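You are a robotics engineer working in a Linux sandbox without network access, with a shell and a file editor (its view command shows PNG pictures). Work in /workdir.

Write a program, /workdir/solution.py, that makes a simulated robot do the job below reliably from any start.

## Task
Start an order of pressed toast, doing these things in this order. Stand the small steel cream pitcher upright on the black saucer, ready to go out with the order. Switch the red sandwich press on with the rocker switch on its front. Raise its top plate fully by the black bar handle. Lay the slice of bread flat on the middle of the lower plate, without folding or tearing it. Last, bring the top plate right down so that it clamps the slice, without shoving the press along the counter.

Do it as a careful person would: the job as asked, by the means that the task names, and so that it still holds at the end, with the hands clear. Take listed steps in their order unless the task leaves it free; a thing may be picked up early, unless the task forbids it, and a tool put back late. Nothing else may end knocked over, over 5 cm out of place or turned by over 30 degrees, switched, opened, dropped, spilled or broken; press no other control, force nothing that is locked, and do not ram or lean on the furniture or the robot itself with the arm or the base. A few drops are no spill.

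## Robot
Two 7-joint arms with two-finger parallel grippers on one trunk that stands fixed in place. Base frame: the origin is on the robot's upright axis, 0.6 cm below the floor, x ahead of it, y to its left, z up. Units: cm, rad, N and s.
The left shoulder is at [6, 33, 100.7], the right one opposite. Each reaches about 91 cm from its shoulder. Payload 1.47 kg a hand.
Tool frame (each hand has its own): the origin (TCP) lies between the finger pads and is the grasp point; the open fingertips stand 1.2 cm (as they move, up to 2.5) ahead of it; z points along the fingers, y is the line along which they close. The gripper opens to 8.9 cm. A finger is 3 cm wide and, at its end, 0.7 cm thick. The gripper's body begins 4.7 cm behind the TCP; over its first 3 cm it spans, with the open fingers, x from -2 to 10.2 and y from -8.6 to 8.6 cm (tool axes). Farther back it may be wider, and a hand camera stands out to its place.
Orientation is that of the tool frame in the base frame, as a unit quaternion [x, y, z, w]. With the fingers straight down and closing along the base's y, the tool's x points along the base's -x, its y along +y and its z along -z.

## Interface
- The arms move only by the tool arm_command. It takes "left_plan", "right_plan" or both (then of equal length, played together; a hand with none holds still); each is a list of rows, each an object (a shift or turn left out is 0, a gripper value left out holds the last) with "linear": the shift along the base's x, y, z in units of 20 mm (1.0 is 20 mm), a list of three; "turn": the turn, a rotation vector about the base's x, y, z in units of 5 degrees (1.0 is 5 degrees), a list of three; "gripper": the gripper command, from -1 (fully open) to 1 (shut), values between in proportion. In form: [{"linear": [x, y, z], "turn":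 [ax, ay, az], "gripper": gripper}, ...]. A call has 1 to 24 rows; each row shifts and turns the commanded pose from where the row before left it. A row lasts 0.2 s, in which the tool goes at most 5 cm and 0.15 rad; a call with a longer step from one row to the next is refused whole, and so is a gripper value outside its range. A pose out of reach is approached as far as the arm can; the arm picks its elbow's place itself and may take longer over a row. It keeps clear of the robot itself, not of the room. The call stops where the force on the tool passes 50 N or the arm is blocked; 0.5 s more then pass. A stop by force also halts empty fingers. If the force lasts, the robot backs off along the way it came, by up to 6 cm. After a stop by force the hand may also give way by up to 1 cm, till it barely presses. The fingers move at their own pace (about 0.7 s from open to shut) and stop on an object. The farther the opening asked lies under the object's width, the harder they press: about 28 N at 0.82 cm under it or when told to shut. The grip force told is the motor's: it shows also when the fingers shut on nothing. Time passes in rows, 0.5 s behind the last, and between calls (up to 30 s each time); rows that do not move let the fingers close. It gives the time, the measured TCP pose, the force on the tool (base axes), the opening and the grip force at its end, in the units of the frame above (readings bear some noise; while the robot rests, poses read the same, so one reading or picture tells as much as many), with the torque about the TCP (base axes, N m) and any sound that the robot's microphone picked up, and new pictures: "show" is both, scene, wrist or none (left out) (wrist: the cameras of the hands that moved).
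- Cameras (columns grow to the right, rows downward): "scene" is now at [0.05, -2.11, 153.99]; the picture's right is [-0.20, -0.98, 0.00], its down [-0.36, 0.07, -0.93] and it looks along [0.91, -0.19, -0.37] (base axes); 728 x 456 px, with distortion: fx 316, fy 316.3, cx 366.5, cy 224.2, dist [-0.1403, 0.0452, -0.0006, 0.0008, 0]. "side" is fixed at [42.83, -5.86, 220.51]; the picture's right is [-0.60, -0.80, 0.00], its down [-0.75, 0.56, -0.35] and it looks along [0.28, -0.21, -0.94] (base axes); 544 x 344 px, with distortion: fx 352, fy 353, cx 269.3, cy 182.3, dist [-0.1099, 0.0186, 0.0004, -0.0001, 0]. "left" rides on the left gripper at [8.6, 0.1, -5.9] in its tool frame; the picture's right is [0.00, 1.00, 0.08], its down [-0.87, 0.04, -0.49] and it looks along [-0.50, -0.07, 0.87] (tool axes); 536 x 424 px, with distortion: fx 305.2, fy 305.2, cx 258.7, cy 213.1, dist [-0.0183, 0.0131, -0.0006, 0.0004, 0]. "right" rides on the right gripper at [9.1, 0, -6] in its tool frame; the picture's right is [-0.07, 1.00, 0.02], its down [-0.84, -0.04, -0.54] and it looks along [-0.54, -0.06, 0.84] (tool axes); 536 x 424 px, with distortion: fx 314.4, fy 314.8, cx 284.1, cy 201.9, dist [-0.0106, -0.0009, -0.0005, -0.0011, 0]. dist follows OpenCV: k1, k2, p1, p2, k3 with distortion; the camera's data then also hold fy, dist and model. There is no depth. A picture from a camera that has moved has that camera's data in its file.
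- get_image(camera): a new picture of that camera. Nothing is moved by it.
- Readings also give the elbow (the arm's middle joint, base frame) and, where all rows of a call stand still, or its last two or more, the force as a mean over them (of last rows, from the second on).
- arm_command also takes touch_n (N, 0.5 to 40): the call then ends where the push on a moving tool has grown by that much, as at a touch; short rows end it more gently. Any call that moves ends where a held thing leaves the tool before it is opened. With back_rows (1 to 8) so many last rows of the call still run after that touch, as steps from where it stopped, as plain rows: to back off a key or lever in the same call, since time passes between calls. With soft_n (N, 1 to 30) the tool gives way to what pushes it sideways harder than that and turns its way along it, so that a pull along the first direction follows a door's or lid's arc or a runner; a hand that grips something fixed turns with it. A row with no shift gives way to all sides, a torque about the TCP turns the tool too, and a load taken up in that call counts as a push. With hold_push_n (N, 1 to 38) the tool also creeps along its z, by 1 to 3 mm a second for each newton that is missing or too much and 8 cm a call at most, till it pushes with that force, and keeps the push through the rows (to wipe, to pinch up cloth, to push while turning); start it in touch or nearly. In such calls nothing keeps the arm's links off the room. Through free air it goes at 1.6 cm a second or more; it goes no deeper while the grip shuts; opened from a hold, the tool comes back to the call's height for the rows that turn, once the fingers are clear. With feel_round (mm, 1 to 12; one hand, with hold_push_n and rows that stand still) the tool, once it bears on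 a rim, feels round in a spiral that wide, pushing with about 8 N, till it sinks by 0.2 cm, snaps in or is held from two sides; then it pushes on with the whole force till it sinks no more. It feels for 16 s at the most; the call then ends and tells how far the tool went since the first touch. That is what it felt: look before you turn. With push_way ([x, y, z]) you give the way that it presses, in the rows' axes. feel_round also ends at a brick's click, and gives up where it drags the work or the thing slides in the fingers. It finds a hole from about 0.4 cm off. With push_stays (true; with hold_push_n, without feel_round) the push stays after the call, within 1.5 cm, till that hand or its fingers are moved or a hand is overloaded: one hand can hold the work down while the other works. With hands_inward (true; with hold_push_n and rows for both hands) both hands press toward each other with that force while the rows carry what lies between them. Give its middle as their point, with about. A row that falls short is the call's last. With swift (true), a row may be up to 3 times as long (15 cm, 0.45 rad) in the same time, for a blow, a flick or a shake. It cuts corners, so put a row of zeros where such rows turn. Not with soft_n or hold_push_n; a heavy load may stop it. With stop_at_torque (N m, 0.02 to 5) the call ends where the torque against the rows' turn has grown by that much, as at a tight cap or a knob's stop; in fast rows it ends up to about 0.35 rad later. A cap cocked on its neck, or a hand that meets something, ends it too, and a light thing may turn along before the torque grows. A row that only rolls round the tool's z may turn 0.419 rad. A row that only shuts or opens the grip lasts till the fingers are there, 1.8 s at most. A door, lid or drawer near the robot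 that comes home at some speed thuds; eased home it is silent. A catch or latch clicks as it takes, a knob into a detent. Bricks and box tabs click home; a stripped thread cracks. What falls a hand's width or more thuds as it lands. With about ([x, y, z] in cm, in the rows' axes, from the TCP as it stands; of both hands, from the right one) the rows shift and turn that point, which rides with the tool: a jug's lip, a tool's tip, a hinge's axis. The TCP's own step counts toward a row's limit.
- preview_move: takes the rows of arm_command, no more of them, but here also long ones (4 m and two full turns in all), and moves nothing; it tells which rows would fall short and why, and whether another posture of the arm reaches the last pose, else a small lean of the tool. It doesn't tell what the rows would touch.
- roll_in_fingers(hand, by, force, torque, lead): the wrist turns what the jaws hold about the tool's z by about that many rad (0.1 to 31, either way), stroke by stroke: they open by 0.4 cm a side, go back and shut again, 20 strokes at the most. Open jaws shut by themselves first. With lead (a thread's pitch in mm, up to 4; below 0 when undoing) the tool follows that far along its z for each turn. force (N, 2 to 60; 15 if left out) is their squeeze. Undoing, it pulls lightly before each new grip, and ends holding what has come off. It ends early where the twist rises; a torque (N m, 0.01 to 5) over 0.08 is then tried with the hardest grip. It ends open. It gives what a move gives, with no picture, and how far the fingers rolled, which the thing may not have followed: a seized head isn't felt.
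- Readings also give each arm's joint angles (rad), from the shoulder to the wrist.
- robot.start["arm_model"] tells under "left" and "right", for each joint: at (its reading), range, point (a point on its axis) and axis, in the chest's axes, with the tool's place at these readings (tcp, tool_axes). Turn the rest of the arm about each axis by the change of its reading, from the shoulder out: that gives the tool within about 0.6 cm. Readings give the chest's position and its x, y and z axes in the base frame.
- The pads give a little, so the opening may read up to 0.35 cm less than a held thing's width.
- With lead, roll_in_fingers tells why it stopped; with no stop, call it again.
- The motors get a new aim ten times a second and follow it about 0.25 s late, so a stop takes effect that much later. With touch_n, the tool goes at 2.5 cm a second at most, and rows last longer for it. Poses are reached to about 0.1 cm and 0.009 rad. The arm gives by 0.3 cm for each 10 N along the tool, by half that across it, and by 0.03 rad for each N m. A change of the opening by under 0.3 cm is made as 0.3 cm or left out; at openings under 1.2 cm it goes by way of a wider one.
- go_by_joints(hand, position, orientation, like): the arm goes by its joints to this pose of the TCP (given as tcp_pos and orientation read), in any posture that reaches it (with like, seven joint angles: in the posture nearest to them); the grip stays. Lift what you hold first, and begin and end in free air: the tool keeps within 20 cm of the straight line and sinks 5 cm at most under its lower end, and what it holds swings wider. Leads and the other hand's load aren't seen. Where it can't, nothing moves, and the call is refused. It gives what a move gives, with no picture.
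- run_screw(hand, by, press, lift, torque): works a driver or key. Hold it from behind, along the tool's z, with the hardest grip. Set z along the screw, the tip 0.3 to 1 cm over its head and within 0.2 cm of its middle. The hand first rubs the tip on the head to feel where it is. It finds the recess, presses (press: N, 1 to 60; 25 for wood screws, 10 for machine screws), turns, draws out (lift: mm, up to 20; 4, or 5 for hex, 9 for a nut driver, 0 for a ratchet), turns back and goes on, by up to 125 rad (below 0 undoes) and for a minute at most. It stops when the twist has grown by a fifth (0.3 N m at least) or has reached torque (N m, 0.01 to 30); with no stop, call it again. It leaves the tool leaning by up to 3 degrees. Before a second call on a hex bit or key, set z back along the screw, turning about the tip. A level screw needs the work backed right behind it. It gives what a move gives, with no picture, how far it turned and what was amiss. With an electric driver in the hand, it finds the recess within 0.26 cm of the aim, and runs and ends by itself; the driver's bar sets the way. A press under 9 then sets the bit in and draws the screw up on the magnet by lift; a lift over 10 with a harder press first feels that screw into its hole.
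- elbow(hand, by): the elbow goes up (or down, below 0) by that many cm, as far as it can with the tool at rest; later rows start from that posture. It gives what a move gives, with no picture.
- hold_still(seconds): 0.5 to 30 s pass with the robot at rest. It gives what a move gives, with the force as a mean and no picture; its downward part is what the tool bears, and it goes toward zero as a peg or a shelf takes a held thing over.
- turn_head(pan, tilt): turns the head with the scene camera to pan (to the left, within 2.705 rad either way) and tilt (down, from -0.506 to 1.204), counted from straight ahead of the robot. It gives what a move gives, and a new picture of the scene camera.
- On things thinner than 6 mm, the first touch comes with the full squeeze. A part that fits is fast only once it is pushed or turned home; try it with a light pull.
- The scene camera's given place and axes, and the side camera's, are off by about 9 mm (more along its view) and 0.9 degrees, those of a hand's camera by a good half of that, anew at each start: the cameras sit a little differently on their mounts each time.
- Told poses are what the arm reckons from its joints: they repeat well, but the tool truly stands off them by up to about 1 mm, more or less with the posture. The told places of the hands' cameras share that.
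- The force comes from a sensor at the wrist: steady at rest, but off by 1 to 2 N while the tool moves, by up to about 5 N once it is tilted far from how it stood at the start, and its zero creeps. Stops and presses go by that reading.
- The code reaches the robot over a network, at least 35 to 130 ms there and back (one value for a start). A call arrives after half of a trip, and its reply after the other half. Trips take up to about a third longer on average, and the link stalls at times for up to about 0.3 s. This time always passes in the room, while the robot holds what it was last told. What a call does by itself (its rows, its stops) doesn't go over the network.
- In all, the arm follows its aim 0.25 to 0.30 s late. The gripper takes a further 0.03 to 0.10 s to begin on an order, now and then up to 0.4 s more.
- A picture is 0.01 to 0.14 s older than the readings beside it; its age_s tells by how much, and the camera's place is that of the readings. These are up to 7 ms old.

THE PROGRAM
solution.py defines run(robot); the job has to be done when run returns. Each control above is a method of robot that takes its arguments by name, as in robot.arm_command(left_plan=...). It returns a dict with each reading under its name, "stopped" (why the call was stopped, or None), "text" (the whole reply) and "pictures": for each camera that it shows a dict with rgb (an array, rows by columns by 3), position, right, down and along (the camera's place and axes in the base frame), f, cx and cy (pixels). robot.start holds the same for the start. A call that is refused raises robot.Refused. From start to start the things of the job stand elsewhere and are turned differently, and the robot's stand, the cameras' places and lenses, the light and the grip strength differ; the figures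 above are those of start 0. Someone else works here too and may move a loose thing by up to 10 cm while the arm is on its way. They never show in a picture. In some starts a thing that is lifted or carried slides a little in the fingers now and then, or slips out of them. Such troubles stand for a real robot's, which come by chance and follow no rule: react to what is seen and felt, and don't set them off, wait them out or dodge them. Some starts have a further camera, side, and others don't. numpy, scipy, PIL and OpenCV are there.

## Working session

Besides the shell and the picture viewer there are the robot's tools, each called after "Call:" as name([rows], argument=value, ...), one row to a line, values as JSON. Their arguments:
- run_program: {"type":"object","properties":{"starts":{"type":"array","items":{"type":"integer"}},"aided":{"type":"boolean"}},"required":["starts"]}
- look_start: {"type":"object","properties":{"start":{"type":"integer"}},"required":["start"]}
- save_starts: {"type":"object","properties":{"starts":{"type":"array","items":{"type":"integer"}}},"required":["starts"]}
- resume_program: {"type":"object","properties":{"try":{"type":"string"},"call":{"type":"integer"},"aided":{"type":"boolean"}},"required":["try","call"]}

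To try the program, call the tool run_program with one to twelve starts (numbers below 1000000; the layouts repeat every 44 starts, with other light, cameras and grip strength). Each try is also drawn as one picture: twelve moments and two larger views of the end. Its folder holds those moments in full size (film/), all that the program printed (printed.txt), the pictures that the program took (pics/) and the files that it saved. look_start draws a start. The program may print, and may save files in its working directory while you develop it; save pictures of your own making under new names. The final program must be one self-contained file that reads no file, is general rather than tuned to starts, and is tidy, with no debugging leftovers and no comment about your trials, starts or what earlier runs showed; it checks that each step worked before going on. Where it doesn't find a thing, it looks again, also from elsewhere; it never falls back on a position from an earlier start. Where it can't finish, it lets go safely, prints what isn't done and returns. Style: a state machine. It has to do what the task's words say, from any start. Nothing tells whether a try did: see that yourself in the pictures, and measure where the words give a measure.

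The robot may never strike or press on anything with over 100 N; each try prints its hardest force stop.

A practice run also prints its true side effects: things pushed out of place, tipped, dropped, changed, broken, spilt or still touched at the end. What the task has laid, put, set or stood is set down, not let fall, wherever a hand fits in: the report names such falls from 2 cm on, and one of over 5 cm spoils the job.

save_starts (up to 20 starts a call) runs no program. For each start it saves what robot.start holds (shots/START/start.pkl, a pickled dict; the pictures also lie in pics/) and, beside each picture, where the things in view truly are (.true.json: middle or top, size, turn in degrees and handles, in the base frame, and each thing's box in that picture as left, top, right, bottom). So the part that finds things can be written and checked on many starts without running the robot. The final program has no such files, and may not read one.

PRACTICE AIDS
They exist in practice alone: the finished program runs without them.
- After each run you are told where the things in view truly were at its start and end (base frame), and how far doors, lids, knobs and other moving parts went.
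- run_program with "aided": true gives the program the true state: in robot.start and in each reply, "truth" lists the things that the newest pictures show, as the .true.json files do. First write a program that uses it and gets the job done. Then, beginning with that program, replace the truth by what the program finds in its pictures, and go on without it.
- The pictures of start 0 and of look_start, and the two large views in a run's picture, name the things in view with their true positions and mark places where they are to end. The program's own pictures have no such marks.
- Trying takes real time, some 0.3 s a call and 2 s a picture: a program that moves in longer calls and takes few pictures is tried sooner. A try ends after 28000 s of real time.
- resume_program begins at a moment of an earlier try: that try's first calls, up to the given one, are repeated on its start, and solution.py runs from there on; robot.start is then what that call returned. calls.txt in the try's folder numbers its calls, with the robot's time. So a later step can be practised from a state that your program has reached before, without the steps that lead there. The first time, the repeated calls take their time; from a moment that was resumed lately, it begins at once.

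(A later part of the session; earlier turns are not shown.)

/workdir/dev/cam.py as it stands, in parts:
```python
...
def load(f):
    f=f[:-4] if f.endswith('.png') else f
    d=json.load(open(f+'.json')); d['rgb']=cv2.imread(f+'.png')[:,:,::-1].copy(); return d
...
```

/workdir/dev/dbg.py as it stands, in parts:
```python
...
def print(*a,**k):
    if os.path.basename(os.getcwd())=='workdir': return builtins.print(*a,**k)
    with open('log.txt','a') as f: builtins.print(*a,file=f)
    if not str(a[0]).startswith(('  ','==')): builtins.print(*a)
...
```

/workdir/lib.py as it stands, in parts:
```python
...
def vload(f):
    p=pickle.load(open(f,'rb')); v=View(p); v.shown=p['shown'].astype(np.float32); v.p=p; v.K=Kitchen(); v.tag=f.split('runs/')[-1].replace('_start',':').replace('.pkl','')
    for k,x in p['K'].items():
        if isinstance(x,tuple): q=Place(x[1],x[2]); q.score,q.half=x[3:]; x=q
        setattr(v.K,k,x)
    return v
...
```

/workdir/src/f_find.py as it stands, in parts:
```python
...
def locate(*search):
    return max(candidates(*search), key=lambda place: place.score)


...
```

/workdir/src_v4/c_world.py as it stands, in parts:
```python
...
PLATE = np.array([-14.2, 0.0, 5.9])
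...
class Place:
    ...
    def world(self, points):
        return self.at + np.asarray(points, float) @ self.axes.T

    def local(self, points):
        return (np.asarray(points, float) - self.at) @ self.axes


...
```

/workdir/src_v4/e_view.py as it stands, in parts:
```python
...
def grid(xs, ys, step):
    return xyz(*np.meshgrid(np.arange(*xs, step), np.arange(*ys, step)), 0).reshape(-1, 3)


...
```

Call:
run_program(starts=[485,489,492,496,499,503,506,513], aided=true)

```text
start 485: the program ran to its end; ended at 417 s after 236 calls; force stops 0; side effects: none; picture: runs/072_start485/film.png
truly, at the start (base frame, cm): 
truly, at the end (base frame, cm): cream pitcher middle [60.4, 32.6, 95.9], turned 100.0 degrees; saucer middle [60.6, 30.7, 91.6], turned -6.0 degrees; sandwich press plate middle [65.7, -18.2, 100.3], turned to 1.9 degrees (shut 0.0, open 100.0); slice of bread middle [66.3, -18.7, 97.0]; bran flakes box middle [91.4, 31.5, 155.6], turned -89.0 degrees; rice puffs box middle [91.6, 21.0, 155.6], turned -89.0 degrees; bran flakes box middle [91.2, 42.0, 155.6], turned -89.0 degrees; rice puffs box middle [91.8, 10.5, 155.6], turned -89.0 degrees
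truly, parts that move: sandwich press switch turns from -7 (shut) to 7 (open) degrees: -7 at the start, -7 to 7 on the way, 7 at the end; sandwich press plate turns from 0 (shut) to 100 (open) degrees: -0 at the start, -0 to 100 on the way, 1.9 at the end; sugar pourer lid turns from 0 (shut) to 100 (open) degrees: -0 at the start, -0 to -0 on the way, -0 at the end; grape bin lid turns from 0 (shut) to 85 (open) degrees: 11.2 at the start, 11.2 to 11.2 on the way, 11.2 at the end; berry bin lid turns from 0 (shut) to 85 (open) degrees: -0 at the start, -0 to -0 on the way, -0 at the end; sugar pourer lid turns from 0 (shut) to 100 (open) degrees: -0 at the start, -0 to -0 on the way, -0 at the end; oat ring knob turns from 0 (shut) to 300 (open) degrees: 0 at the start, 0 to 0 on the way, 0 at the end; soup drawer slides from 0 (shut) to 340 (open) mm: 45.4 at the start, 45.4 to 45.4 on the way, 45.4 at the end
lay_slice: loosened in stage 3
lay_slice: the slice does not stay between the fingers
Done: the pitcher is on the saucer, and the press is on and shut on the slice.

start 489: the program ran to its end; ended at 274 s after 153 calls; force stops 0; side effects: none; picture: runs/072_start489/film.png
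truly, at the start (base frame, cm): cream pitcher middle [67.7, -39.3, 95.4], turned 65.0 degrees; saucer middle [71.9, -14.1, 92.0], turned -139.0 degrees; sandwich press plate middle [45.5, -54.1, 100.2], turned to -0.0 degrees (shut 0.0, open 100.0); slice of bread middle [53.7, -26.0, 91.6]
truly, at the end (base frame, cm): cream pitcher middle [72.7, -12.6, 96.3], turned 66.0 degrees; saucer middle [71.9, -14.1, 92.0], turned -139.0 degrees; sandwich press switch middle [29.8, -56.6, 93.7], turned to 7.0 degrees (shut -7.0, open 7.0); sandwich press plate middle [45.5, -54.2, 100.6], turned to 1.8 degrees (shut 0.0, open 100.0); slice of bread middle [45.3, -54.2, 97.4]
truly, parts that move: sandwich press plate turns from 0 (shut) to 100 (open) degrees: -0 at the start, -0 to 100 on the way, 1.8 at the end; sandwich press switch turns from -7 (shut) to 7 (open) degrees: -7 at the start, -7 to 7 on the way, 7 at the end; soup kettle heat dial turns from 210 (shut) to 0 (open) degrees: 210 at the start, 210 to 210 on the way, 210 at the end; soup drawer slides from 0 (shut) to 340 (open) mm: 62.9 at the start, 62.9 to 62.9 on the way, 62.9 at the end; waffle drawer slides from 0 (shut) to 340 (open) mm: 0 at the start, 0 to 0 on the way, 0 at the end; oat ring knob turns from 0 (shut) to 300 (open) degrees: 0 at the start, 0 to 0 on the way, 0 at the end; corn flake knob turns from 0 (shut) to 300 (open) degrees: 0 at the start, 0 to 0 on the way, 0 at the end; cereal drawer slides from 0 (shut) to 340 (open) mm: 0 at the start, 0 to 0 on the way, 0 at the end
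lay_slice: loosened in stage 0
Done: the pitcher is on the saucer, and the press is on and shut on the slice.

start 492: the program ran to its end; ended at 393 s after 209 calls; force stops 0; side effects: none; picture: runs/072_start492/film.png
truly, at the start (base frame, cm): cream pitcher middle [67.6, -44.4, 96.6], turned 58.0 degrees; saucer middle [71.8, -19.0, 93.2], turned 41.0 degrees; sandwich press plate middle [43.7, -56.4, 101.4], turned to -0.0 degrees (shut 0.0, open 100.0); slice of bread middle [53.7, -32.0, 92.8]; sandwich press middle [45.8, -57.4, 95.5], turned -118.0 degrees
truly, at the end (base frame, cm): cream pitcher middle [72.8, -17.5, 97.5], turned 63.0 degrees; saucer middle [71.8, -19.0, 93.2], turned 41.0 degrees; sandwich press plate middle [43.9, -56.4, 101.9], turned to 1.9 degrees (shut 0.0, open 100.0); slice of bread middle [44.1, -56.7, 98.6]
truly, parts that move: sandwich press plate turns from 0 (shut) to 100 (open) degrees: -0 at the start, -0 to 100 on the way, 1.9 at the end; oat ring knob turns from 0 (shut) to 300 (open) degrees: 0 at the start, 0 to 0 on the way, 0 at the end; sandwich press switch turns from -7 (shut) to 7 (open) degrees: -7 at the start, -7 to 7 on the way, 7 at the end; soup drawer slides from 0 (shut) to 340 (open) mm: 0 at the start, 0 to 0 on the way, 0 at the end; soup kettle heat dial turns from 210 (shut) to 0 (open) degrees: 210 at the start, 210 to 210 on the way, 210 at the end; waffle drawer slides from 0 (shut) to 340 (open) mm: 25.9 at the start, 25.9 to 25.9 on the way, 25.9 at the end; cereal drawer slides from 0 (shut) to 340 (open) mm: 59.6 at the start, 59.6 to 59.6 on the way, 59.6 at the end; corn flake knob turns from 0 (shut) to 300 (open) degrees: 0 at the start, 0 to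 0 on the way, 0 at the end
lay_slice: loosened in stage 3
lay_slice: the slice does not stay between the fingers
check_slice: the hand's camera does not find the slice
Done: the pitcher is on the saucer, and the press is on and shut on the slice.

start 496: the program ran to its end; ended at 269 s after 148 calls; force stops 0; side effects: none; picture: runs/072_start496/film.png
truly, at the start (base frame, cm): cream pitcher middle [62.8, 8.3, 95.2], turned 111.0 degrees; saucer middle [48.8, 30.1, 91.8], turned -79.0 degrees; sandwich press switch middle [47.2, -29.1, 93.5], turned to -7.0 degrees (shut -7.0, open 7.0); sandwich press plate middle [58.6, -18.0, 100.0], turned to -0.0 degrees (shut 0.0, open 100.0); slice of bread middle [50.5, 7.5, 91.4]; batter cup middle [51.1, 52.0, 96.2], turned -126.0 degrees; soup kettle heat dial middle [63.9, 27.4, 95.9], turned to 210.0 degrees (shut 210.0, open 0.0); bowl middle [60.2, -43.4, 93.1], turned 136.0 degrees; sandwich press middle [60.9, -18.0, 94.1], turned -90.0 degrees
truly, at the end (base frame, cm): cream pitcher middle [48.4, 31.6, 96.1], turned 110.0 degrees; saucer middle [48.8, 30.1, 91.8], turned -79.0 degrees; sandwich press plate middle [58.6, -18.0, 100.5], turned to 1.9 degrees (shut 0.0, open 100.0); slice of bread middle [58.9, -18.4, 97.2]
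truly, parts that move: sandwich press switch turns from -7 (shut) to 7 (open) degrees: -7 at the start, -7 to 7 on the way, 7 at the end; sandwich press plate turns from 0 (shut) to 100 (open) degrees: -0 at the start, -0 to 100 on the way, 1.9 at the end; soup kettle heat dial turns from 210 (shut) to 0 (open) degrees: 210 at the start, 210 to 210 on the way, 210 at the end; soup drawer slides from 0 (shut) to 340 (open) mm: 0 at the start, 0 to 0 on the way, 0 at the end; waffle drawer slides from 0 (shut) to 340 (open) mm: 0 at the start, 0 to 0 on the way, 0 at the end; oat ring knob turns from 0 (shut) to 300 (open) degrees: 0 at the start, 0 to 0 on the way, 0 at the end; corn flake knob turns from 0 (shut) to 300 (open) degrees: 0 at the start, 0 to 0 on the way, 0 at the end; cereal drawer slides from 0 (shut) to 340 (open) mm: 28.2 at the start, 28.2 to 28.2 on the way, 28.2 at the end
lay_slice: loosened in stage 0
Done: the pitcher is on the saucer, and the press is on and shut on the slice.

start 499: the program ran to its end; ended at 384 s after 216 calls; force stops 0; side effects: none; picture: runs/072_start499/film.png
truly, at the start (base frame, cm): cream pitcher middle [59.3, -47.7, 94.9], turned 49.0 degrees; saucer middle [61.3, -28.9, 91.5], turned -49.0 degrees; sandwich press switch middle [22.5, -63.5, 93.2], turned to -7.0 degrees (shut -7.0, open 7.0); sandwich press plate middle [38.1, -60.7, 99.7], turned to -0.0 degrees (shut 0.0, open 100.0); slice of bread middle [51.1, -39.0, 91.1]
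truly, at the end (base frame, cm): cream pitcher middle [62.3, -27.6, 95.8], turned 49.0 degrees; saucer middle [61.3, -28.9, 91.5], turned -49.0 degrees; sandwich press switch middle [22.5, -63.5, 93.2], turned to 7.0 degrees (shut -7.0, open 7.0); sandwich press plate middle [38.2, -60.7, 100.2], turned to 1.8 degrees (shut 0.0, open 100.0); slice of bread middle [38.9, -60.5, 96.9]
truly, parts that move: sandwich press switch turns from -7 (shut) to 7 (open) degrees: -7 at the start, -7 to 7 on the way, 7 at the end; sandwich press plate turns from 0 (shut) to 100 (open) degrees: -0 at the start, -0 to 100 on the way, 1.8 at the end; oat ring knob turns from 0 (shut) to 300 (open) degrees: 0 at the start, 0 to 0 on the way, 0 at the end; soup kettle heat dial turns from 210 (shut) to 0 (open) degrees: 210 at the start, 210 to 210 on the way, 210 at the end; soup drawer slides from 0 (shut) to 340 (open) mm: 0 at the start, 0 to 0 on the way, 0 at the end; corn flake knob turns from 0 (shut) to 300 (open) degrees: 0 at the start, 0 to 0 on the way, 0 at the end; grape bin lid turns from 0 (shut) to 85 (open) degrees: -0 at the start, -0 to -0 on the way, -0 at the end; cereal drawer slides from 0 (shut) to 340 (open) mm: 0 at the start, 0 to 0 on the way, 0 at the end
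lay_slice: loosened in stage 2
lay_slice: the slice does not stay between the fingers
check_slice: the hand's camera does not find the slice
Done: the pitcher is on the saucer, and the press is on and shut on the slice.

start 503: the program ran to its end; ended at 269 s after 152 calls; force stops 0; side effects: none; picture: runs/072_start503/film.png
truly, at the start (base frame, cm): cream pitcher middle [64.9, 39.5, 96.9], turned 112.0 degrees; saucer middle [40.0, 39.8, 93.5], turned -58.0 degrees; sandwich press plate middle [75.1, 17.2, 101.7], turned to -0.0 degrees (shut 0.0, open 100.0); slice of bread middle [51.8, 28.6, 93.0]; batter cup middle [35.6, 66.0, 97.9], turned -54.0 degrees
truly, at the end (base frame, cm): cream pitcher middle [39.5, 41.8, 97.8], turned 112.0 degrees; saucer middle [40.0, 39.8, 93.5], turned -58.0 degrees; sandwich press switch middle [75.1, 1.3, 95.1], turned to 7.0 degrees (shut -7.0, open 7.0); sandwich press plate middle [75.2, 17.2, 102.2], turned to 1.9 degrees (shut 0.0, open 100.0); slice of bread middle [76.1, 17.5, 98.8]; second sandwich press plate top [75.5, 17.6, 98.2], turned -44.0 degrees
truly, parts that move: sandwich press plate turns from 0 (shut) to 100 (open) degrees: -0 at the start, -0 to 100 on the way, 1.9 at the end; sandwich press switch turns from -7 (shut) to 7 (open) degrees: -7 at the start, -7 to 7 on the way, 7 at the end; soup drawer slides from 0 (shut) to 340 (open) mm: 61 at the start, 61 to 61 on the way, 61 at the end; soup kettle heat dial turns from 210 (shut) to 0 (open) degrees: 210 at the start, 210 to 210 on the way, 210 at the end; waffle drawer slides from 0 (shut) to 340 (open) mm: 0 at the start, 0 to 0 on the way, 0 at the end; cereal drawer slides from 0 (shut) to 340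 (open) mm: 0 at the start, 0 to 0 on the way, 0 at the end; oat ring knob turns from 0 (shut) to 300 (open) degrees: 0 at the start, 0 to 0 on the way, 0 at the end; berry bin lid turns from 0 (shut) to 85 (open) degrees: -0 at the start, -0 to -0 on the way, -0 at the end
lay_slice: loosened in stage 2
Done: the pitcher is on the saucer, and the press is on and shut on the slice.

start 506: the program ran to its end; ended at 554 s after 328 calls; force stops 0; side effects: cereal bowl broken; picture: runs/072_start506/film.png
truly, at the start (base frame, cm): cream pitcher middle [58.0, -58.6, 96.7], turned 40.0 degrees; saucer middle [62.6, -29.4, 93.3], turned 125.0 degrees; sandwich press plate middle [34.7, -69.7, 101.5], turned to -0.0 degrees (shut 0.0, open 100.0); slice of bread middle [49.6, -46.9, 92.9]
truly, at the end (base frame, cm): cream pitcher middle [63.9, -28.2, 97.6], turned 40.0 degrees; saucer middle [62.6, -29.4, 93.3], turned 125.0 degrees; sandwich press switch middle [20.3, -68.3, 95.0], turned to 7.0 degrees (shut -7.0, open 7.0); sandwich press plate middle [36.2, -67.8, 102.0], turned to 1.8 degrees (shut 0.0, open 100.0); slice of bread middle [35.9, -68.3, 98.7]
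truly, parts that move: sandwich press plate turns from 0 (shut) to 100 (open) degrees: -0 at the start, -0 to 100 on the way, 1.8 at the end; oat ring knob turns from 0 (shut) to 300 (open) degrees: 0 at the start, 0 to 0 on the way, 0 at the end; sandwich press switch turns from -7 (shut) to 7 (open) degrees: -7 at the start, -7 to 7 on the way, 7 at the end; soup drawer slides from 0 (shut) to 340 (open) mm: 0 at the start, 0 to 0 on the way, 0 at the end; soup kettle heat dial turns from 210 (shut) to 0 (open) degrees: 210 at the start, 210 to 210 on the way, 210 at the end; corn flake knob turns from 0 (shut) to 300 (open) degrees: 0 at the start, 0 to 0 on the way, 0 at the end; cereal drawer slides from 0 (shut) to 340 (open) mm: 42.9 at the start, 42.8 to 42.9 on the way, 42.8 at the end; grape bin lid turns from 0 (shut) to 85 (open) degrees: -0 at the start, -0 to -0 on the way, -0 at the end
switch_on: stopped in row 15 (right hand): the force on the tool changed by as much as was asked; the commanded pose now lies on the row's line, as far along as the tool got
switch_on: stopped in row 15 (right hand): the force on the tool changed by as much as was asked; the commanded pose now lies on the row's line, as far along as the tool got
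switch_on: stopped in row 7 (right hand): the force on the tool changed by as much as was asked; the commanded pose now lies on the row's line, as far along as the tool got
lay_slice: loosened in stage 2
lay_slice: the slice does not stay between the fingers
Done: the pitcher is on the saucer, and the press is on and shut on the slice.

start 513: the program ran to its end; ended at 260 s after 146 calls; force stops 0; side effects: none; picture: runs/072_start513/film.png
truly, at the start (base frame, cm): cream pitcher middle [74.5, 12.5, 95.8], turned 111.0 degrees; saucer middle [57.4, 32.7, 92.4], turned -169.0 degrees; sandwich press switch middle [55.7, -24.0, 94.1], turned to -7.0 degrees (shut -7.0, open 7.0); sandwich press plate middle [66.5, -12.5, 100.6], turned to -0.0 degrees (shut 0.0, open 100.0); slice of bread middle [57.7, 12.1, 92.0]; sugar pourer middle [34.6, -64.0, 142.2], turned -171.0 degrees; sugar pourer middle [26.0, -64.3, 142.2], turned 146.0 degrees; sugar pourer middle [43.5, -63.9, 142.2], turned -153.0 degrees; batter cup middle [57.2, 56.3, 96.9], turned -145.0 degrees; grape bin lid middle [38.2, -71.8, 117.9], turned to -0.0 degrees (shut 0.0, open 85.0); sugar pourer middle [16.9, -64.5, 142.2], turned 176.0 degrees; berry bin lid middle [27.0, -72.1, 117.9], turned to -0.0 degrees (shut 0.0, open 85.0); sugar pourer lid middle [34.6, -63.9, 149.1], turned to -0.0 degrees (shut 0.0, open 100.0); bowl middle [58.7, -42.6, 93.7], turned -167.0 degrees; sugar pourer lid middle [26.1, -64.2, 149.1], turned to -0.0 degrees (shut 0.0, open 100.0); sugar pourer lid middle [43.5, -63.8, 149.1], turned to -0.0 degrees (shut 0.0, open 100.0)
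truly, at the end (base frame, cm): cream pitcher middle [56.8, 34.4, 96.7], turned 111.0 degrees; saucer middle [57.4, 32.7, 92.4], turned -169.0 degrees; sandwich press plate middle [66.6, -12.5, 101.1], turned to 1.7 degrees (shut 0.0, open 100.0); slice of bread middle [66.2, -12.7, 97.8]; bran flakes box middle [92.0, 44.4, 156.1], turned -88.0 degrees
truly, parts that move: sandwich press switch turns from -7 (shut) to 7 (open) degrees: -7 at the start, -7 to 7 on the way, 7 at the end; sandwich press plate turns from 0 (shut) to 100 (open) degrees: -0 at the start, -0 to 100 on the way, 1.7 at the end; grape bin lid turns from 0 (shut) to 85 (open) degrees: -0 at the start, -0 to -0 on the way, -0 at the end; berry bin lid turns from 0 (shut) to 85 (open) degrees: -0 at the start, -0 to -0 on the way, -0 at the end; sugar pourer lid turns from 0 (shut) to 100 (open) degrees: -0 at the start, -0 to -0 on the way, -0 at the end; sugar pourer lid turns from 0 (shut) to 100 (open) degrees: -0 at the start, -0 to -0 on the way, -0 at the end; sugar pourer lid turns from 0 (shut) to 100 (open) degrees: -0 at the start, -0 to -0 on the way, -0 at the end; oat ring knob turns from 0 (shut) to 300 (open) degrees: 0 at the start, 0 to 0 on the way, 0 at the end
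lay_slice: stopped in row 6 (right hand): the held thing left the tool; the commanded pose is now the measured one
Done: the pitcher is on the saucer, and the press is on and shut on the slice.
```

```bash
cd /workdir; sed -n '1,/== check_raised/p' runs/072_start506/log.txt | grep -v "fingers\|ease" | sed 's/  */ /g' | cut -c1-170
```

```text
== survey call 0 t 0.0 real 0
 found press <[ 45.66 -79.4 89.69] -46.4> 0.38 err [ 1.26 0.4 -2.56] -0.4
 found counter <[ 13.46 -62.61 89.69] -47.1> 0.83 
 merit 0.33506315158113764
 found kettle <[ 85.15 -58.98 89.69] 80.9> 0.00 
 found bowl <[ 5.84 -78.74 89.69] -0.0> 0.65 
 rest left 0.19 34.3 14.7 [-0.23 -0.33 0.18 1.77 0. 1.29 0. ]
 POSTURE 24 32 [-1.64 -1.03 0.56 1.53 -0.01 1.71 -0.47] [-0.69 -0.38 -0.09 0.05 0.57 -0.18 -0.48]
 POSTURE 32 32 [-1.75 -1.39 0.59 1.65 0. 1.52 0. ] [-1.97 -1.22 0.14 0.14 1.43 -0.95 -0.9 ]
 rest right 3.56 0.7 9.4 [-0.41 -0.8 0.03 1.63 0. 1.02 0. ]
== align call 9 t 20.2 real 31
 found press <[ 45.65 -79.62 89.7 ] -46.2> 0.55 err [ 1.25 0.18 -2.55] -0.2
 found counter <[ 13.33 -62.74 89.7 ] -47.2> 0.89 
 merit 0.44161013209006267
 found kettle <[ 85.05 -59.11 89.7 ] 80.8> 0.00 
 found bowl <[ 5.68 -78.74 89.7 ] -0.0> 0.33 
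 chose right 0.28 [(0, 70)] [-0.5 -1.14 -0.21 2.47 -0.34 1.08 0.2 ]
 found press <[ 44.29 -80.03 91.99] -46.1> 0.75 err [-0.11 -0.23 -0.26] -0.1
 found kettle <[ 83.65 -59.45 91.99] 80.9> 0.00 
 found bowl <[ 4.32 -79.23 91.99] -0.0> 0.33 err [-0.18 -0.03 -0.21] -0.0
== feel_counter call 12 t 26.7 real 45
 chose right 1.47 [(6, 0, 65)] [ 1.24 -0.76 -0.77 2.38 -0.95 1.4 0.07]
 stopped: stopped in row 8 (right hand): TOUCH [array([0.1, 0.1, 0.1])]
 stopped: stopped in row 15 (right hand): TOUCH [array([-0.4, 0.7, -0.7])]
 felt 92.2860846290122 0.29969329900588093 [-0.75 46.52 -1.11]
== check_pitcher call 21 t 46.6 real 77
 chose right 0.19 [(0, 70)] [ 0.85 -0.46 -0.42 2.01 -0.9 1.38 1.37]
 found saucer <[ 62.64 -29.41 92.29] 0.0> 0.55 err [ 0.04 -0.01 0.09] -0.0
 found pitcher <[ 56.9 -59.8 92.29] 39.0> 0.58 err [ 0.09 -0.21 0.09] -1.0
 dial <[ 83.65 -59.45 91.99] 82.9> 0.9740435
== move_pitcher call 24 t 50.6 real 84
 chose right 2.04 [(90, 72, 7.4)] [ 1.53 -0.67 -1.71 1.46 -0.4 1.39 -0.99]
 found pitcher <[ 57.09 -59.51 92.29] 39.0> 0.72 err [0.28 0.09 0.09] -1.0
 found saucer <[ 62.55 -29.35 92.29] 0.0> 0.62 err [-0.05 0.05 0.09] -0.0
 stopped: stopped in row 20 (right hand): TOUCH [array([-0.2, 0.3, -1.9])]
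 sunk 0.06
== check_pitcher call 38 t 81.4 real 134
 chose right 0.22 [(0, 70)] [ 1.54 -0.17 -0.94 1.93 -0.9 1.31 1.67]
 found saucer <[ 62.65 -29.38 92.29] 0.0> 0.59 err [0.05 0.02 0.09] -0.0
 found pitcher <[ 62.89 -29.18 93.19] 39.0> 0.64 err [0.18 0.02 0.09] -1.0
 dial <[ 83.65 -59.45 91.99] 66.9> 0.0
== check_press call 42 t 87.2 real 142
 POSTURE 16 16 [-0.24 -1.18 -0.3 2.36 -0.55 1.24 0.36] [ 1.06 -0.12 -0.39 -0.02 -0.92 0.08 0.79]
 POSTURE 16 16 [-0.02 -1.24 -0.34 2.34 -0.71 1.36 0.5 ] [ 0.48 -0.13 -0.11 -0.04 -0.38 0.22 0.33]
 LED off [ 0.48 -0.13 -0.11 -0.04 -0.38 0.22 0.33]
 chose right 0.3 [(0, 70)] [-0.02 -1.24 -0.34 2.34 -0.71 1.36 0.5 ]
 found press <[ 44.35 -79.94 92.29] -46.0> 0.77 err [-0.05 -0.14 0.04] -0.0
 headroom -2.7 overreach -19.3
 chose right 0.23 [(-15, 70)] [-0.92 -0.48 0.05 2.16 -0.18 0.75 0.3 ]
 headroom -2.7 knob [ 33.11 -15.24 26.51]
== shift_press call 49 t 97.7 real 157
 chose right 0.7 [(-50, 5, 75)] [ 0.37 -0.89 -1.84 1.93 0.79 0.99 -0.72]
 stopped: stopped in row 10 (right hand): TOUCH [array([-1.9, 0.4, 0. ])]
== check_press call 74 t 132.1 real 218
 POSTURE 16 24 [-0.39 -1.35 -0.8 2.39 -0. 0.69 0.06] [ 0.87 -0.6 -0.31 0.09 -1.08 -0.49 0.76]
 chose right 0.28 [(0, 70)] [-0.57 -1.11 -0.2 2.38 -0.27 1.13 0.12]
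 found press <[ 45.82 -78.18 92.29] -43.4> 0.78 err [-0.08 -0.18 0.04] -0.2
 headroom -0.6 overreach -19.7
 chose right 0.23 [(-15, 70)] [-1.09 -0.49 0.18 2.16 -0.06 0.74 0.22]
 headroom -0.6 knob [ 33.11 -15.24 26.51]
== shift_press call 83 t 144.3 real 237
 chose right 0.74 [(-50, 5, 75)] [ 0.42 -0.86 -1.86 1.92 0.82 1.02 -0.73]
 stopped: stopped in row 11 (right hand): TOUCH [array([-2.1, 0.2, 0.5])]
== check_press call 103 t 174.0 real 295
 chose right 0.29 [(0, 70)] [-0.51 -1.12 -0.19 2.38 -0.31 1.14 0.19]
 found press <[ 46.44 -77.35 92.29] -42.2> 0.80 err [-0.06 -0.15 0.04] -0.1
 headroom 0.4 overreach -19.9
 chose right 0.23 [(-15, 70)] [-1.09 -0.49 0.18 2.16 -0.06 0.74 0.22]
 headroom 0.4 knob [ 33.11 -15.24 26.51]
== switch_on call 112 t 185.2 real 315
 chose right 2.6 [(50, 20, -30)] [-0.35 -0.95 -1.49 2.36 0.26 1.24 -2.39]
 stopped: stopped in row 15 (right hand): TOUCH [array([-0.6, 1.6, 1.9])]
switch_on: stopped in row 15 (right hand): the force on the tool changed by as much as was asked; the commanded pose now lies on the row's line, as far along as the tool 
== check_lamp call 118 t 198.6 real 340
 chose right 0.68 [(0, 80)] [-2.26 -1.15 0.32 2.46 0.83 1.59 -1.16]
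 lamp 2.810257 0.0
== check_press call 124 t 206.6 real 355
 chose right 0.33 [(0, 70)] [-1.95 -1.22 0.28 2.32 0.84 1.52 -0.79]
 found press <[ 46.46 -77.3 92.29] -42.3> 0.80 err [-0.04 -0.1 0.04] -0.1
 headroom 0.5 overreach -20.0
 chose right 0.32 [(-15, 70)] [-1.92 -0.74 0.74 2.13 0.66 0.89 -0.29]
 headroom 0.5 knob [ 33.11 -15.24 26.51]
== switch_on call 128 t 210.5 real 362
 POSTURE 16 23 [-0.71 -1.27 -0.73 2.36 -0.08 1.1 -1.29] [ 0.53 -0.37 -0.18 0.02 -0.58 -0.12 0.49]
 chose right 3.95 [(50, 20, -30)] [-0.27 -1.64 -1.42 2.35 -0.37 1.28 -1.81]
 stopped: stopped in row 15 (right hand): TOUCH [array([-1.4, 0.6, 3. ])]
switch_on: stopped in row 15 (right hand): the force on the tool changed by as much as was asked; the commanded pose now lies on the row's line, as far along as the tool 
== check_lamp call 135 t 225.2 real 388
 chose right 0.77 [(-60, 70)] [ 0.51 -0.9 -0.42 2.39 -1. 1.94 1.95]
 lamp 3.7708893 0.0
== check_press call 140 t 234.2 real 405
 chose right 0.4 [(-15, 70)] [ 0.43 -1.14 -0.26 2.28 -0.97 1.7 1.1 ]
 found press <[ 46.44 -77.25 92.29] -42.1> 0.76 err [-0.06 -0.05 0.04] 0.0
 headroom 0.5 overreach -20.0
 chose right 0.41 [(-15, 70)] [ 0.29 -0.76 -0.73 2.09 -1.01 1.13 0.85]
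 headroom 0.5 knob [ 33.11 -15.24 26.51]
== switch_on call 144 t 238.4 real 413
 chose right 4.53 [(30, 20, -45)] [-2.12 0.28 -0.06 2.39 -2.07 -1.44 -0.36]
 stopped: stopped in row 7 (right hand): TOUCH [array([-0.8, 0.9, 0.2])]
switch_on: stopped in row 7 (right hand): the force on the tool changed by as much as was asked; the commanded pose now lies on the row's line, as far along as the tool g
== check_lamp call 152 t 253.8 real 440
 chose right 0.81 [(0, 70)] [-1.74 -0.68 -0.1 2.34 -2.54 -1.13 1.96]
 lamp 4.3480835 0.0
== check_press call 157 t 261.1 real 454
 chose right 0.54 [(-15, 70)] [ 0.43 -1.14 -0.26 2.28 -0.96 1.7 1.1 ]
 found press <[ 46.41 -77.25 92.29] -42.1> 0.76 err [-0.09 -0.05 0.04] 0.0
 headroom 0.5 overreach -20.0
 chose right 0.44 [(-15, 70)] [ 0.29 -0.76 -0.73 2.09 -1.01 1.13 0.85]
 headroom 0.5 knob [ 33.11 -15.24 26.51]
== switch_on call 163 t 269.5 real 469
 chose right 5.22 [(40, 15, -30)] [-0.53 -1.21 -1.48 2.55 0.12 1.06 -2.23]
 heard: crash 168
 stopped: stopped in row 14 (right hand): TOUCH [array([-1.9, 2.3, 0. ])]
 heard: click 170
 pushed 0.2 [-3.67 0.18 0.5 ] [ 1.25 -0.07 -0.23]
 lamp 218.27386 0.0
== check_raised call 173 t 288.8 real 512
```

View /workdir/runs/072_start506/film.png

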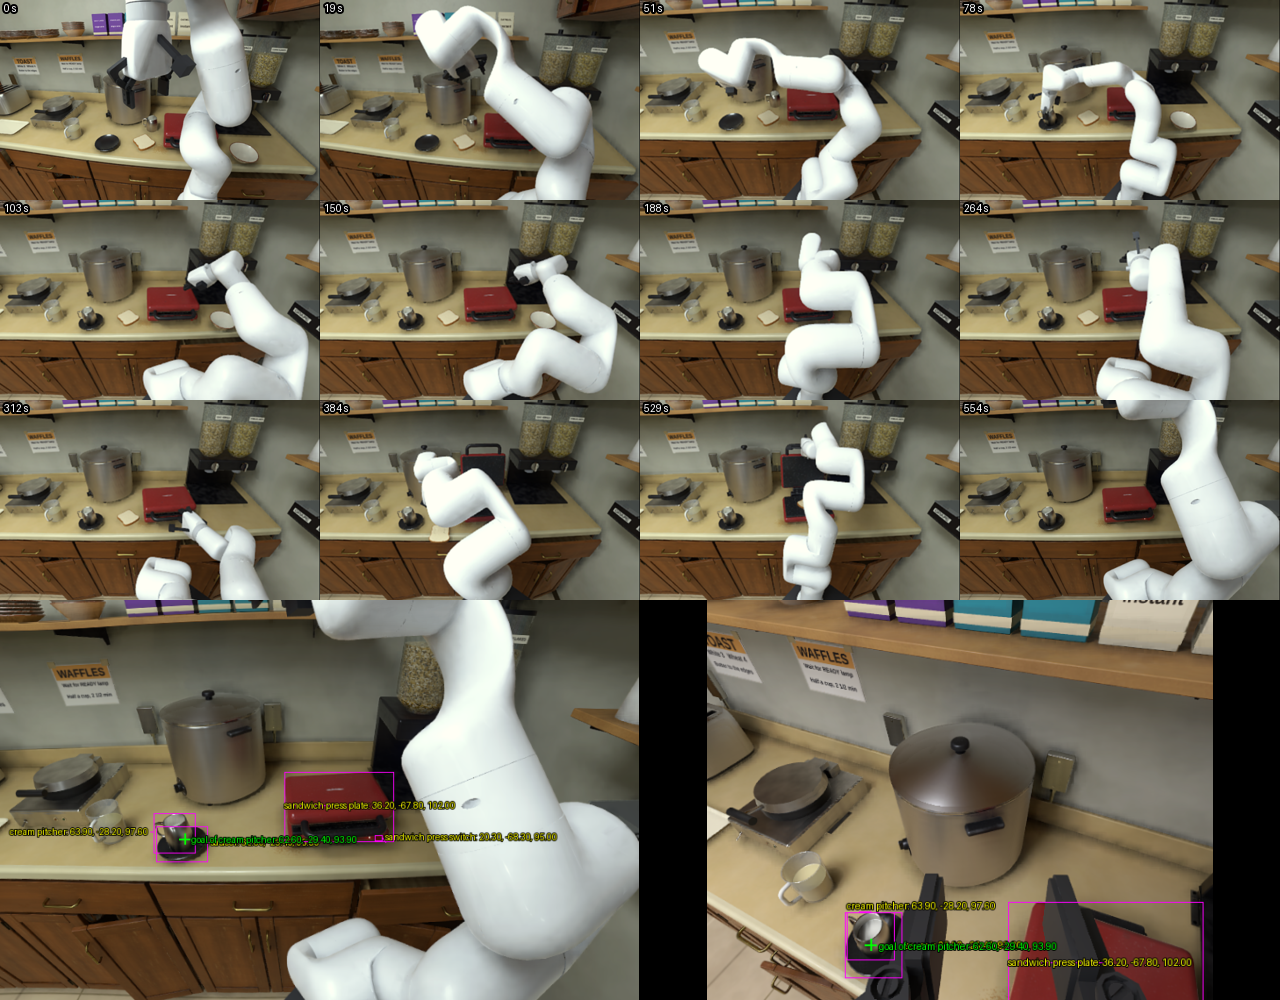

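```bash
cd /workdir; export OMP_NUM_THREADS=1; grep -n -i "bowl" src/*.py | cut -c1-170; sed -n '/    def overview/,/    def seek/p;/    def beside_press/,/    def find_saucer/p;/    def measure_press/,/    def lamp_hidden/p;/    def survey/,/    def feel_counter/p' src/h_job.py; sed -n '/^def find_bowl/,/^def [a-z_]*(/p' src/f_find.py; python - <<'EOF'
from lib import *
for f in sorted(glob.glob('runs/072_start506/v*'))[:28]:
    v=vload(f); t=v.p['truth'].get('bowl'); print(f[18:-4],v.K.bowl and (v.K.bowl.at.round(1),round(v.K.bowl.score,2)),t and t['centre'])
EOF
```

```text
src/c_world.py:5:BOWL_RADIUS, BOWL_HEIGHT = 7.5, 4.7
src/c_world.py:75:        self.counter = self.press = self.kettle = self.bowl = None
src/c_world.py:115:        if self.bowl:
src/c_world.py:116:            solids["bowl"] = drum(self.bowl.at, BOWL_RADIUS, 0, BOWL_HEIGHT)
src/f_find.py:41:def bowl_shape(view, place):
src/f_find.py:42:    return [(view.pale, 0.2, *outline(view, place, [ring(BOWL_RADIUS - 0.3, BOWL_HEIGHT)], 60))]
src/h_job.py:151:        bowl = locate(view, bowl_shape, self.beside_press((3, 35), (-55, -18), 1), 0.8)
src/h_job.py:152:        kitchen.bowl = bowl if bowl.score > 0.4 else None
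src/h_job.py:153:        found('kettle',kitchen.kettle); found('bowl',bowl) #DBG
    def overview(self):
        """Pictures from the head, with the arms out of the way: straight at the work first, then round it."""
        if self.body.busy:
            self.stand_back()
        for aside in ((0, 0), (0.35, 0), (-0.35, 0), (0, 0.3)):
            there = np.abs(self.gaze + aside - self.body.now["head pan, tilt"]).max() < 0.03
            yield self.eyes.head(None if there else self.gaze + aside)

    def see_press(self):
        """Looks round for the press and the counter's edge; gives the picture that shows them."""
        for view in self.overview():
            press, counter = find_press(view)
            found('press',press); found('counter',counter); print('   merit',press_merit(view, press)) #DBG
            if press_merit(view, press) > 0.2 and counter.score > 0.4:
                self.kitchen.press, self.kitchen.counter = press, counter
                return view
        raise Trouble("the press is not to be seen")

    def seek(self, name, find, enough):
    def beside_press(self, depth, along, step):
        """Spots on the counter: so far in from its edge, and so far to the left of the press."""
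        counter = self.kitchen.counter
        return counter.world(grid(depth, counter.local(self.kitchen.press.world(PLATE))[1] + np.array(along), step))

    def find_obstacles(self, view):
        kitchen = self.kitchen
        kettle = locate(view, kettle_shape, self.beside_press((30, 52), (20, 70), 1.5), 1.2)
        kitchen.kettle = find_dial(view, kettle, kitchen.counter)
        bowl = locate(view, bowl_shape, self.beside_press((3, 35), (-55, -18), 1), 0.8)
        kitchen.bowl = bowl if bowl.score > 0.4 else None
        found('kettle',kitchen.kettle); found('bowl',bowl) #DBG

    def find_saucer(self, view, spots=None):
    def measure_press(self, height_known=True):
        view = self.look_at(self.kitchen.press.world((-17, 0, 10)), 32)
        press = self.find_press_below(view) if height_known else range_press(view, self.find_press_again(view, False))
        found('press',press) #DBG
        if press.score < 0.45:
            self.miss(view, "the press")
        return press

    def lamp_hidden(self):
    def survey(self):
        """Finds the press and the room round it, and takes the arms out of the head's view.
        If the press could only be guessed at behind an arm, this is done anew."""
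        kitchen = self.kitchen
        try:
            view = self.see_press()
        except Trouble:
            view = next(self.overview())
            kitchen.press, kitchen.counter = guess_press(view)
        self.find_obstacles(view)
        kitchen.saucer = self.find_saucer(view)
        sights = np.vstack([self.beside_press((0, 61), (-35, 56), 30), self.raised_bar()])
        for hand in HANDS:
            self.body.settle(hand, kitchen.solids(), view.at, sights)
        sight = self.beside_press((20, 21), (12, 13), 1)[0] - view.at
        self.gaze = np.array([np.arctan2(sight[1], sight[0]), np.arcsin(-unit(sight)[2]) - 0.1])
        return self.align if kitchen.press.score else self.survey

    def align(self):
        """Measures the press with a hand's camera, and corrects the head's camera by it."""
        kitchen, eyes = self.kitchen, self.eyes
        eyes.as_seen = eyes.as_it_is
        view = self.see_press()
        self.find_obstacles(view)
        seen, press = kitchen.press, self.measure_press(height_known=False)
        if apart(press, seen) > 5:
            seen = refine(view, press_shape, press, 3, (2, 2, 2, 3))
            if seen.score < 0.3:
                raise Trouble("the cameras disagree about the press")
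        eyes.as_seen, eyes.as_it_is, kitchen.press = seen, press, press
        eyes.correct(view)
        kitchen.counter = find_counter(view, press)
        self.find_obstacles(view)
        kitchen.saucer = self.find_saucer(view)
        kitchen.pitcher, kitchen.bread = self.find_pitcher(view), self.find_bread(view)
        return self.feel_counter

    def feel_counter(self):
v01_survey_scene None None
v02_align_scene (array([  5.8, -78.7,  89.7]), np.float64(0.65)) None
v03_align_right None [4.5, -79.2, 94.6]
v04_check_pitcher_right None [4.5, -79.2, 94.6]
v05_move_pitcher_right None [4.5, -79.2, 94.6]
v06_move_pitcher_right None [4.5, -79.2, 94.6]
v07_check_pitcher_right None [4.5, -79.2, 94.6]
v08_check_press_right None [4.5, -79.2, 94.6]
v09_check_press_right None [4.5, -79.2, 94.6]
v10_check_press_right None [4.5, -79.2, 94.6]
v11_check_press_right None [4.5, -79.2, 94.6]
v12_check_press_right None [3.7, -77.1, 94.6]
v13_check_press_right None [3.7, -77.1, 94.6]
v14_check_lamp_right None [3.0, -75.2, 94.6]
v15_check_press_right None [3.0, -75.2, 94.6]
v16_check_press_right None [3.0, -75.2, 94.6]
v17_check_lamp_right None [2.7, -73.6, 94.6]
v18_check_press_right None [2.7, -73.6, 94.6]
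v19_check_press_right None [2.7, -73.6, 94.6]
v20_check_lamp_right None [2.7, -73.8, 94.6]
v21_check_press_right None [2.7, -73.8, 94.6]
v22_check_press_right None [2.7, -73.8, 94.6]
v23_switch_on_right None [1.9, -73.0, 94.8]
v24_check_raised_scene None [1.9, -73.0, 94.8]
v25_check_raised_right None [1.9, -73.0, 94.8]
v26_check_raised_scene None [1.9, -73.0, 94.8]
v27_check_raised_right None [1.9, -73.0, 94.8]
v28_check_slice_right None [1.9, -73.0, 94.8]
```

```bash
cd /workdir; export OMP_NUM_THREADS=1 OPENBLAS_NUM_THREADS=1; sed -n 88,127p src/c_world.py; cat > t46.py <<'EOF'
from lib import *
import builtins
def spots(K): c=K.counter; return c.world(grid((3,35), c.local(K.press.world(PLATE))[1] + np.array((-55,-18)), 1))
out=[]
for r in sorted(glob.glob('runs/0[5-7]*_start*'))[int(sys.argv[1])::2]:
    fs=sorted(glob.glob(r+'/v*_check_press_*'))
    if not fs: continue
    v=vload(fs[0]); T=vload(sorted(glob.glob(r+'/v*'))[-1]).p['truth']; K=v.K
    tb=v.p['truth'].get('bowl') or T.get('bowl'); tk=T.get('soup kettle') or T.get('soup kettle lid')
    if not tb: continue
    e=lambda p,t: np.linalg.norm(p.at[:2]-t['centre'][:2]) if p and t else np.nan
    row=[r[5:],K.bowl.score if K.bowl else 0,e(K.bowl,tb),e(K.kettle,tk),*(K.counter.local(tb['centre'])-K.counter.local(K.press.world(PLATE))*(0,1,0))[:2]]
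    for f in fs[:2]:
        v=vload(f); b=locate(v,bowl_shape,spots(K),.8); row+=[b.score,e(b,tb)]
    out.append(row+[np.nan]*(10-len(row)))
pickle.dump(out,open('/tmp/o%s.pkl'%sys.argv[1],'wb'))
EOF
(python t46.py 0 & python t46.py 1; wait) >/dev/null; python - <<'EOF'
import pickle,numpy as np
np.set_printoptions(precision=2,suppress=True,linewidth=170)
o=sum([pickle.load(open(f'/tmp/o{i}.pkl','rb')) for i in (0,1)],[]); a=np.array([r[1:] for r in o]); print(len(o))
print('head score low',np.sort(a[:,0])[:10]); print('head err high',np.sort(np.nan_to_num(a[:,1]))[-6:]); print('kettle err high',np.sort(np.nan_to_num(a[:,2]))[-6:])
print('bowl depth/along',a[:,3:5].min(0),a[:,3:5].max(0))
for j in (5,7):
    g=a[:,j+1]<1.5; b=a[:,j+1]>=1.5; print('hand good',g.sum(),np.sort(a[g,j])[:8],'bad',b.sum(),np.sort(a[b,j])[-8:])
EOF
```

```text
        return shifts[head(edge - shifts[:, None, None] * self.press.axes[:, 1]).min(1) > 0].max(initial=-9)

    def solids(self, raised=None, without=()):
        """Distance functions of all that the arms keep clear of, by name."""
        raised = self.raised if raised is None else raised
        room, press = (self.counter.at, self.counter.axes), self.press
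        top_axes = press.axes @ turn((0, 1, 0), raised)
        handle = press.world(swung([(-25, 10.5, 9.3), BAR + (0, 10, 0), BAR - (0, 10, 0), (-25, -10.5, 9.3)], raised))
        solids = {
            "counter": box(*room, (0, -60, -95), (70, 250, 0)),
            "drawers": box(*room, (-17, -60, -95), (5, 250, -4.8)),
            "back wall": box(*room, (60, -60, 0), (99, 250, 150)),
            "shelf": box(*room, (36, 0, 51), (70, 250, 85)),
            "dispenser": box(*room, (27, -60, 18), (70, 2, 150)),
            "side wall": box(*room, (-150, -99, -95), (70, -46, 150)),
            "jam bins": box(*room, (-150, -60, 15), (-4, -30.5, 33)),
            "side shelf": box(*room, (-150, -60, 40), (1, -23.5, 150)),
            "wall cupboards": box(*room, (-150, -60, 69), (70, -3, 150)),
            "back table": box(*room, (-150, -60, -95), (-62, 250, 0)),
            "press": box(press.at, press.axes, (-25.4, -15, -3), (1.5, 15, PLATE[2]), 1.0),
            "top plate": box(press.world(HINGE), top_axes, (-25.1, -15, -1.0), (0.5, 15, 5.0), 1.0),
            "left stay": rod(*handle[:2], BAR_RADIUS), "bar": rod(*handle[1:3], BAR_RADIUS),
            "right stay": rod(*handle[2:], BAR_RADIUS)}
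        if self.kettle:
            solids["kettle"] = drum(self.kettle.at, KETTLE_RADIUS, 0, 36)
            solids["dial"] = rod(*self.kettle.world(xyz((0, KETTLE_RADIUS + 0.6), 0, DIAL_HEIGHT)), 2.0)
            solids["handles"] = box(self.kettle.at, self.kettle.axes, (-6, -19.5, 25), (6, 19.5, 28.5), 1.0)
        if self.bowl:
            solids["bowl"] = drum(self.bowl.at, BOWL_RADIUS, 0, BOWL_HEIGHT)
        if self.pitcher:
            solids["pitcher"] = drum(self.pitcher.at, PITCHER_RIM + 0.2, 0, PITCHER_HEIGHT)
            solids["ear"] = box(self.pitcher.at, self.pitcher.axes, (3, -0.4, 2), (6.9, 0.4, 8.3), 0.4)
        if self.saucer:
            beside = self.counter.local(self.saucer.at)[1]
            solids["saucer"] = drum(self.saucer.at, SAUCER_RADIUS, 0, SAUCER_HEIGHT)
            solids["batter cup"] = box(*room, (4, beside + 10, 0), (70, 250, 12))
            solids["waffle iron"] = box(*room, (10, beside + 22, 0), (70, 250, 24))
        return {name: solid for name, solid in solids.items() if name not in without}


38
head score low [0.   0.55 0.71 0.8  0.82 0.88 0.89 0.92 0.92 0.92]
head err high [0.69 0.74 0.75 0.84 0.94 2.27]
kettle err high [1.03 1.07 1.21 1.32 1.34 1.46]
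bowl depth/along [  5.7  -33.09] [ 15.78 -25.21]
hand good 37 [0.32 0.41 0.53 0.54 0.54 0.56 0.56 0.56] bad 1 [0.15]
hand good 6 [0.33 0.37 0.55 0.58 0.59 0.69] bad 13 [0.14 0.14 0.15 0.15 0.16 0.18 0.19 0.2 ]
```

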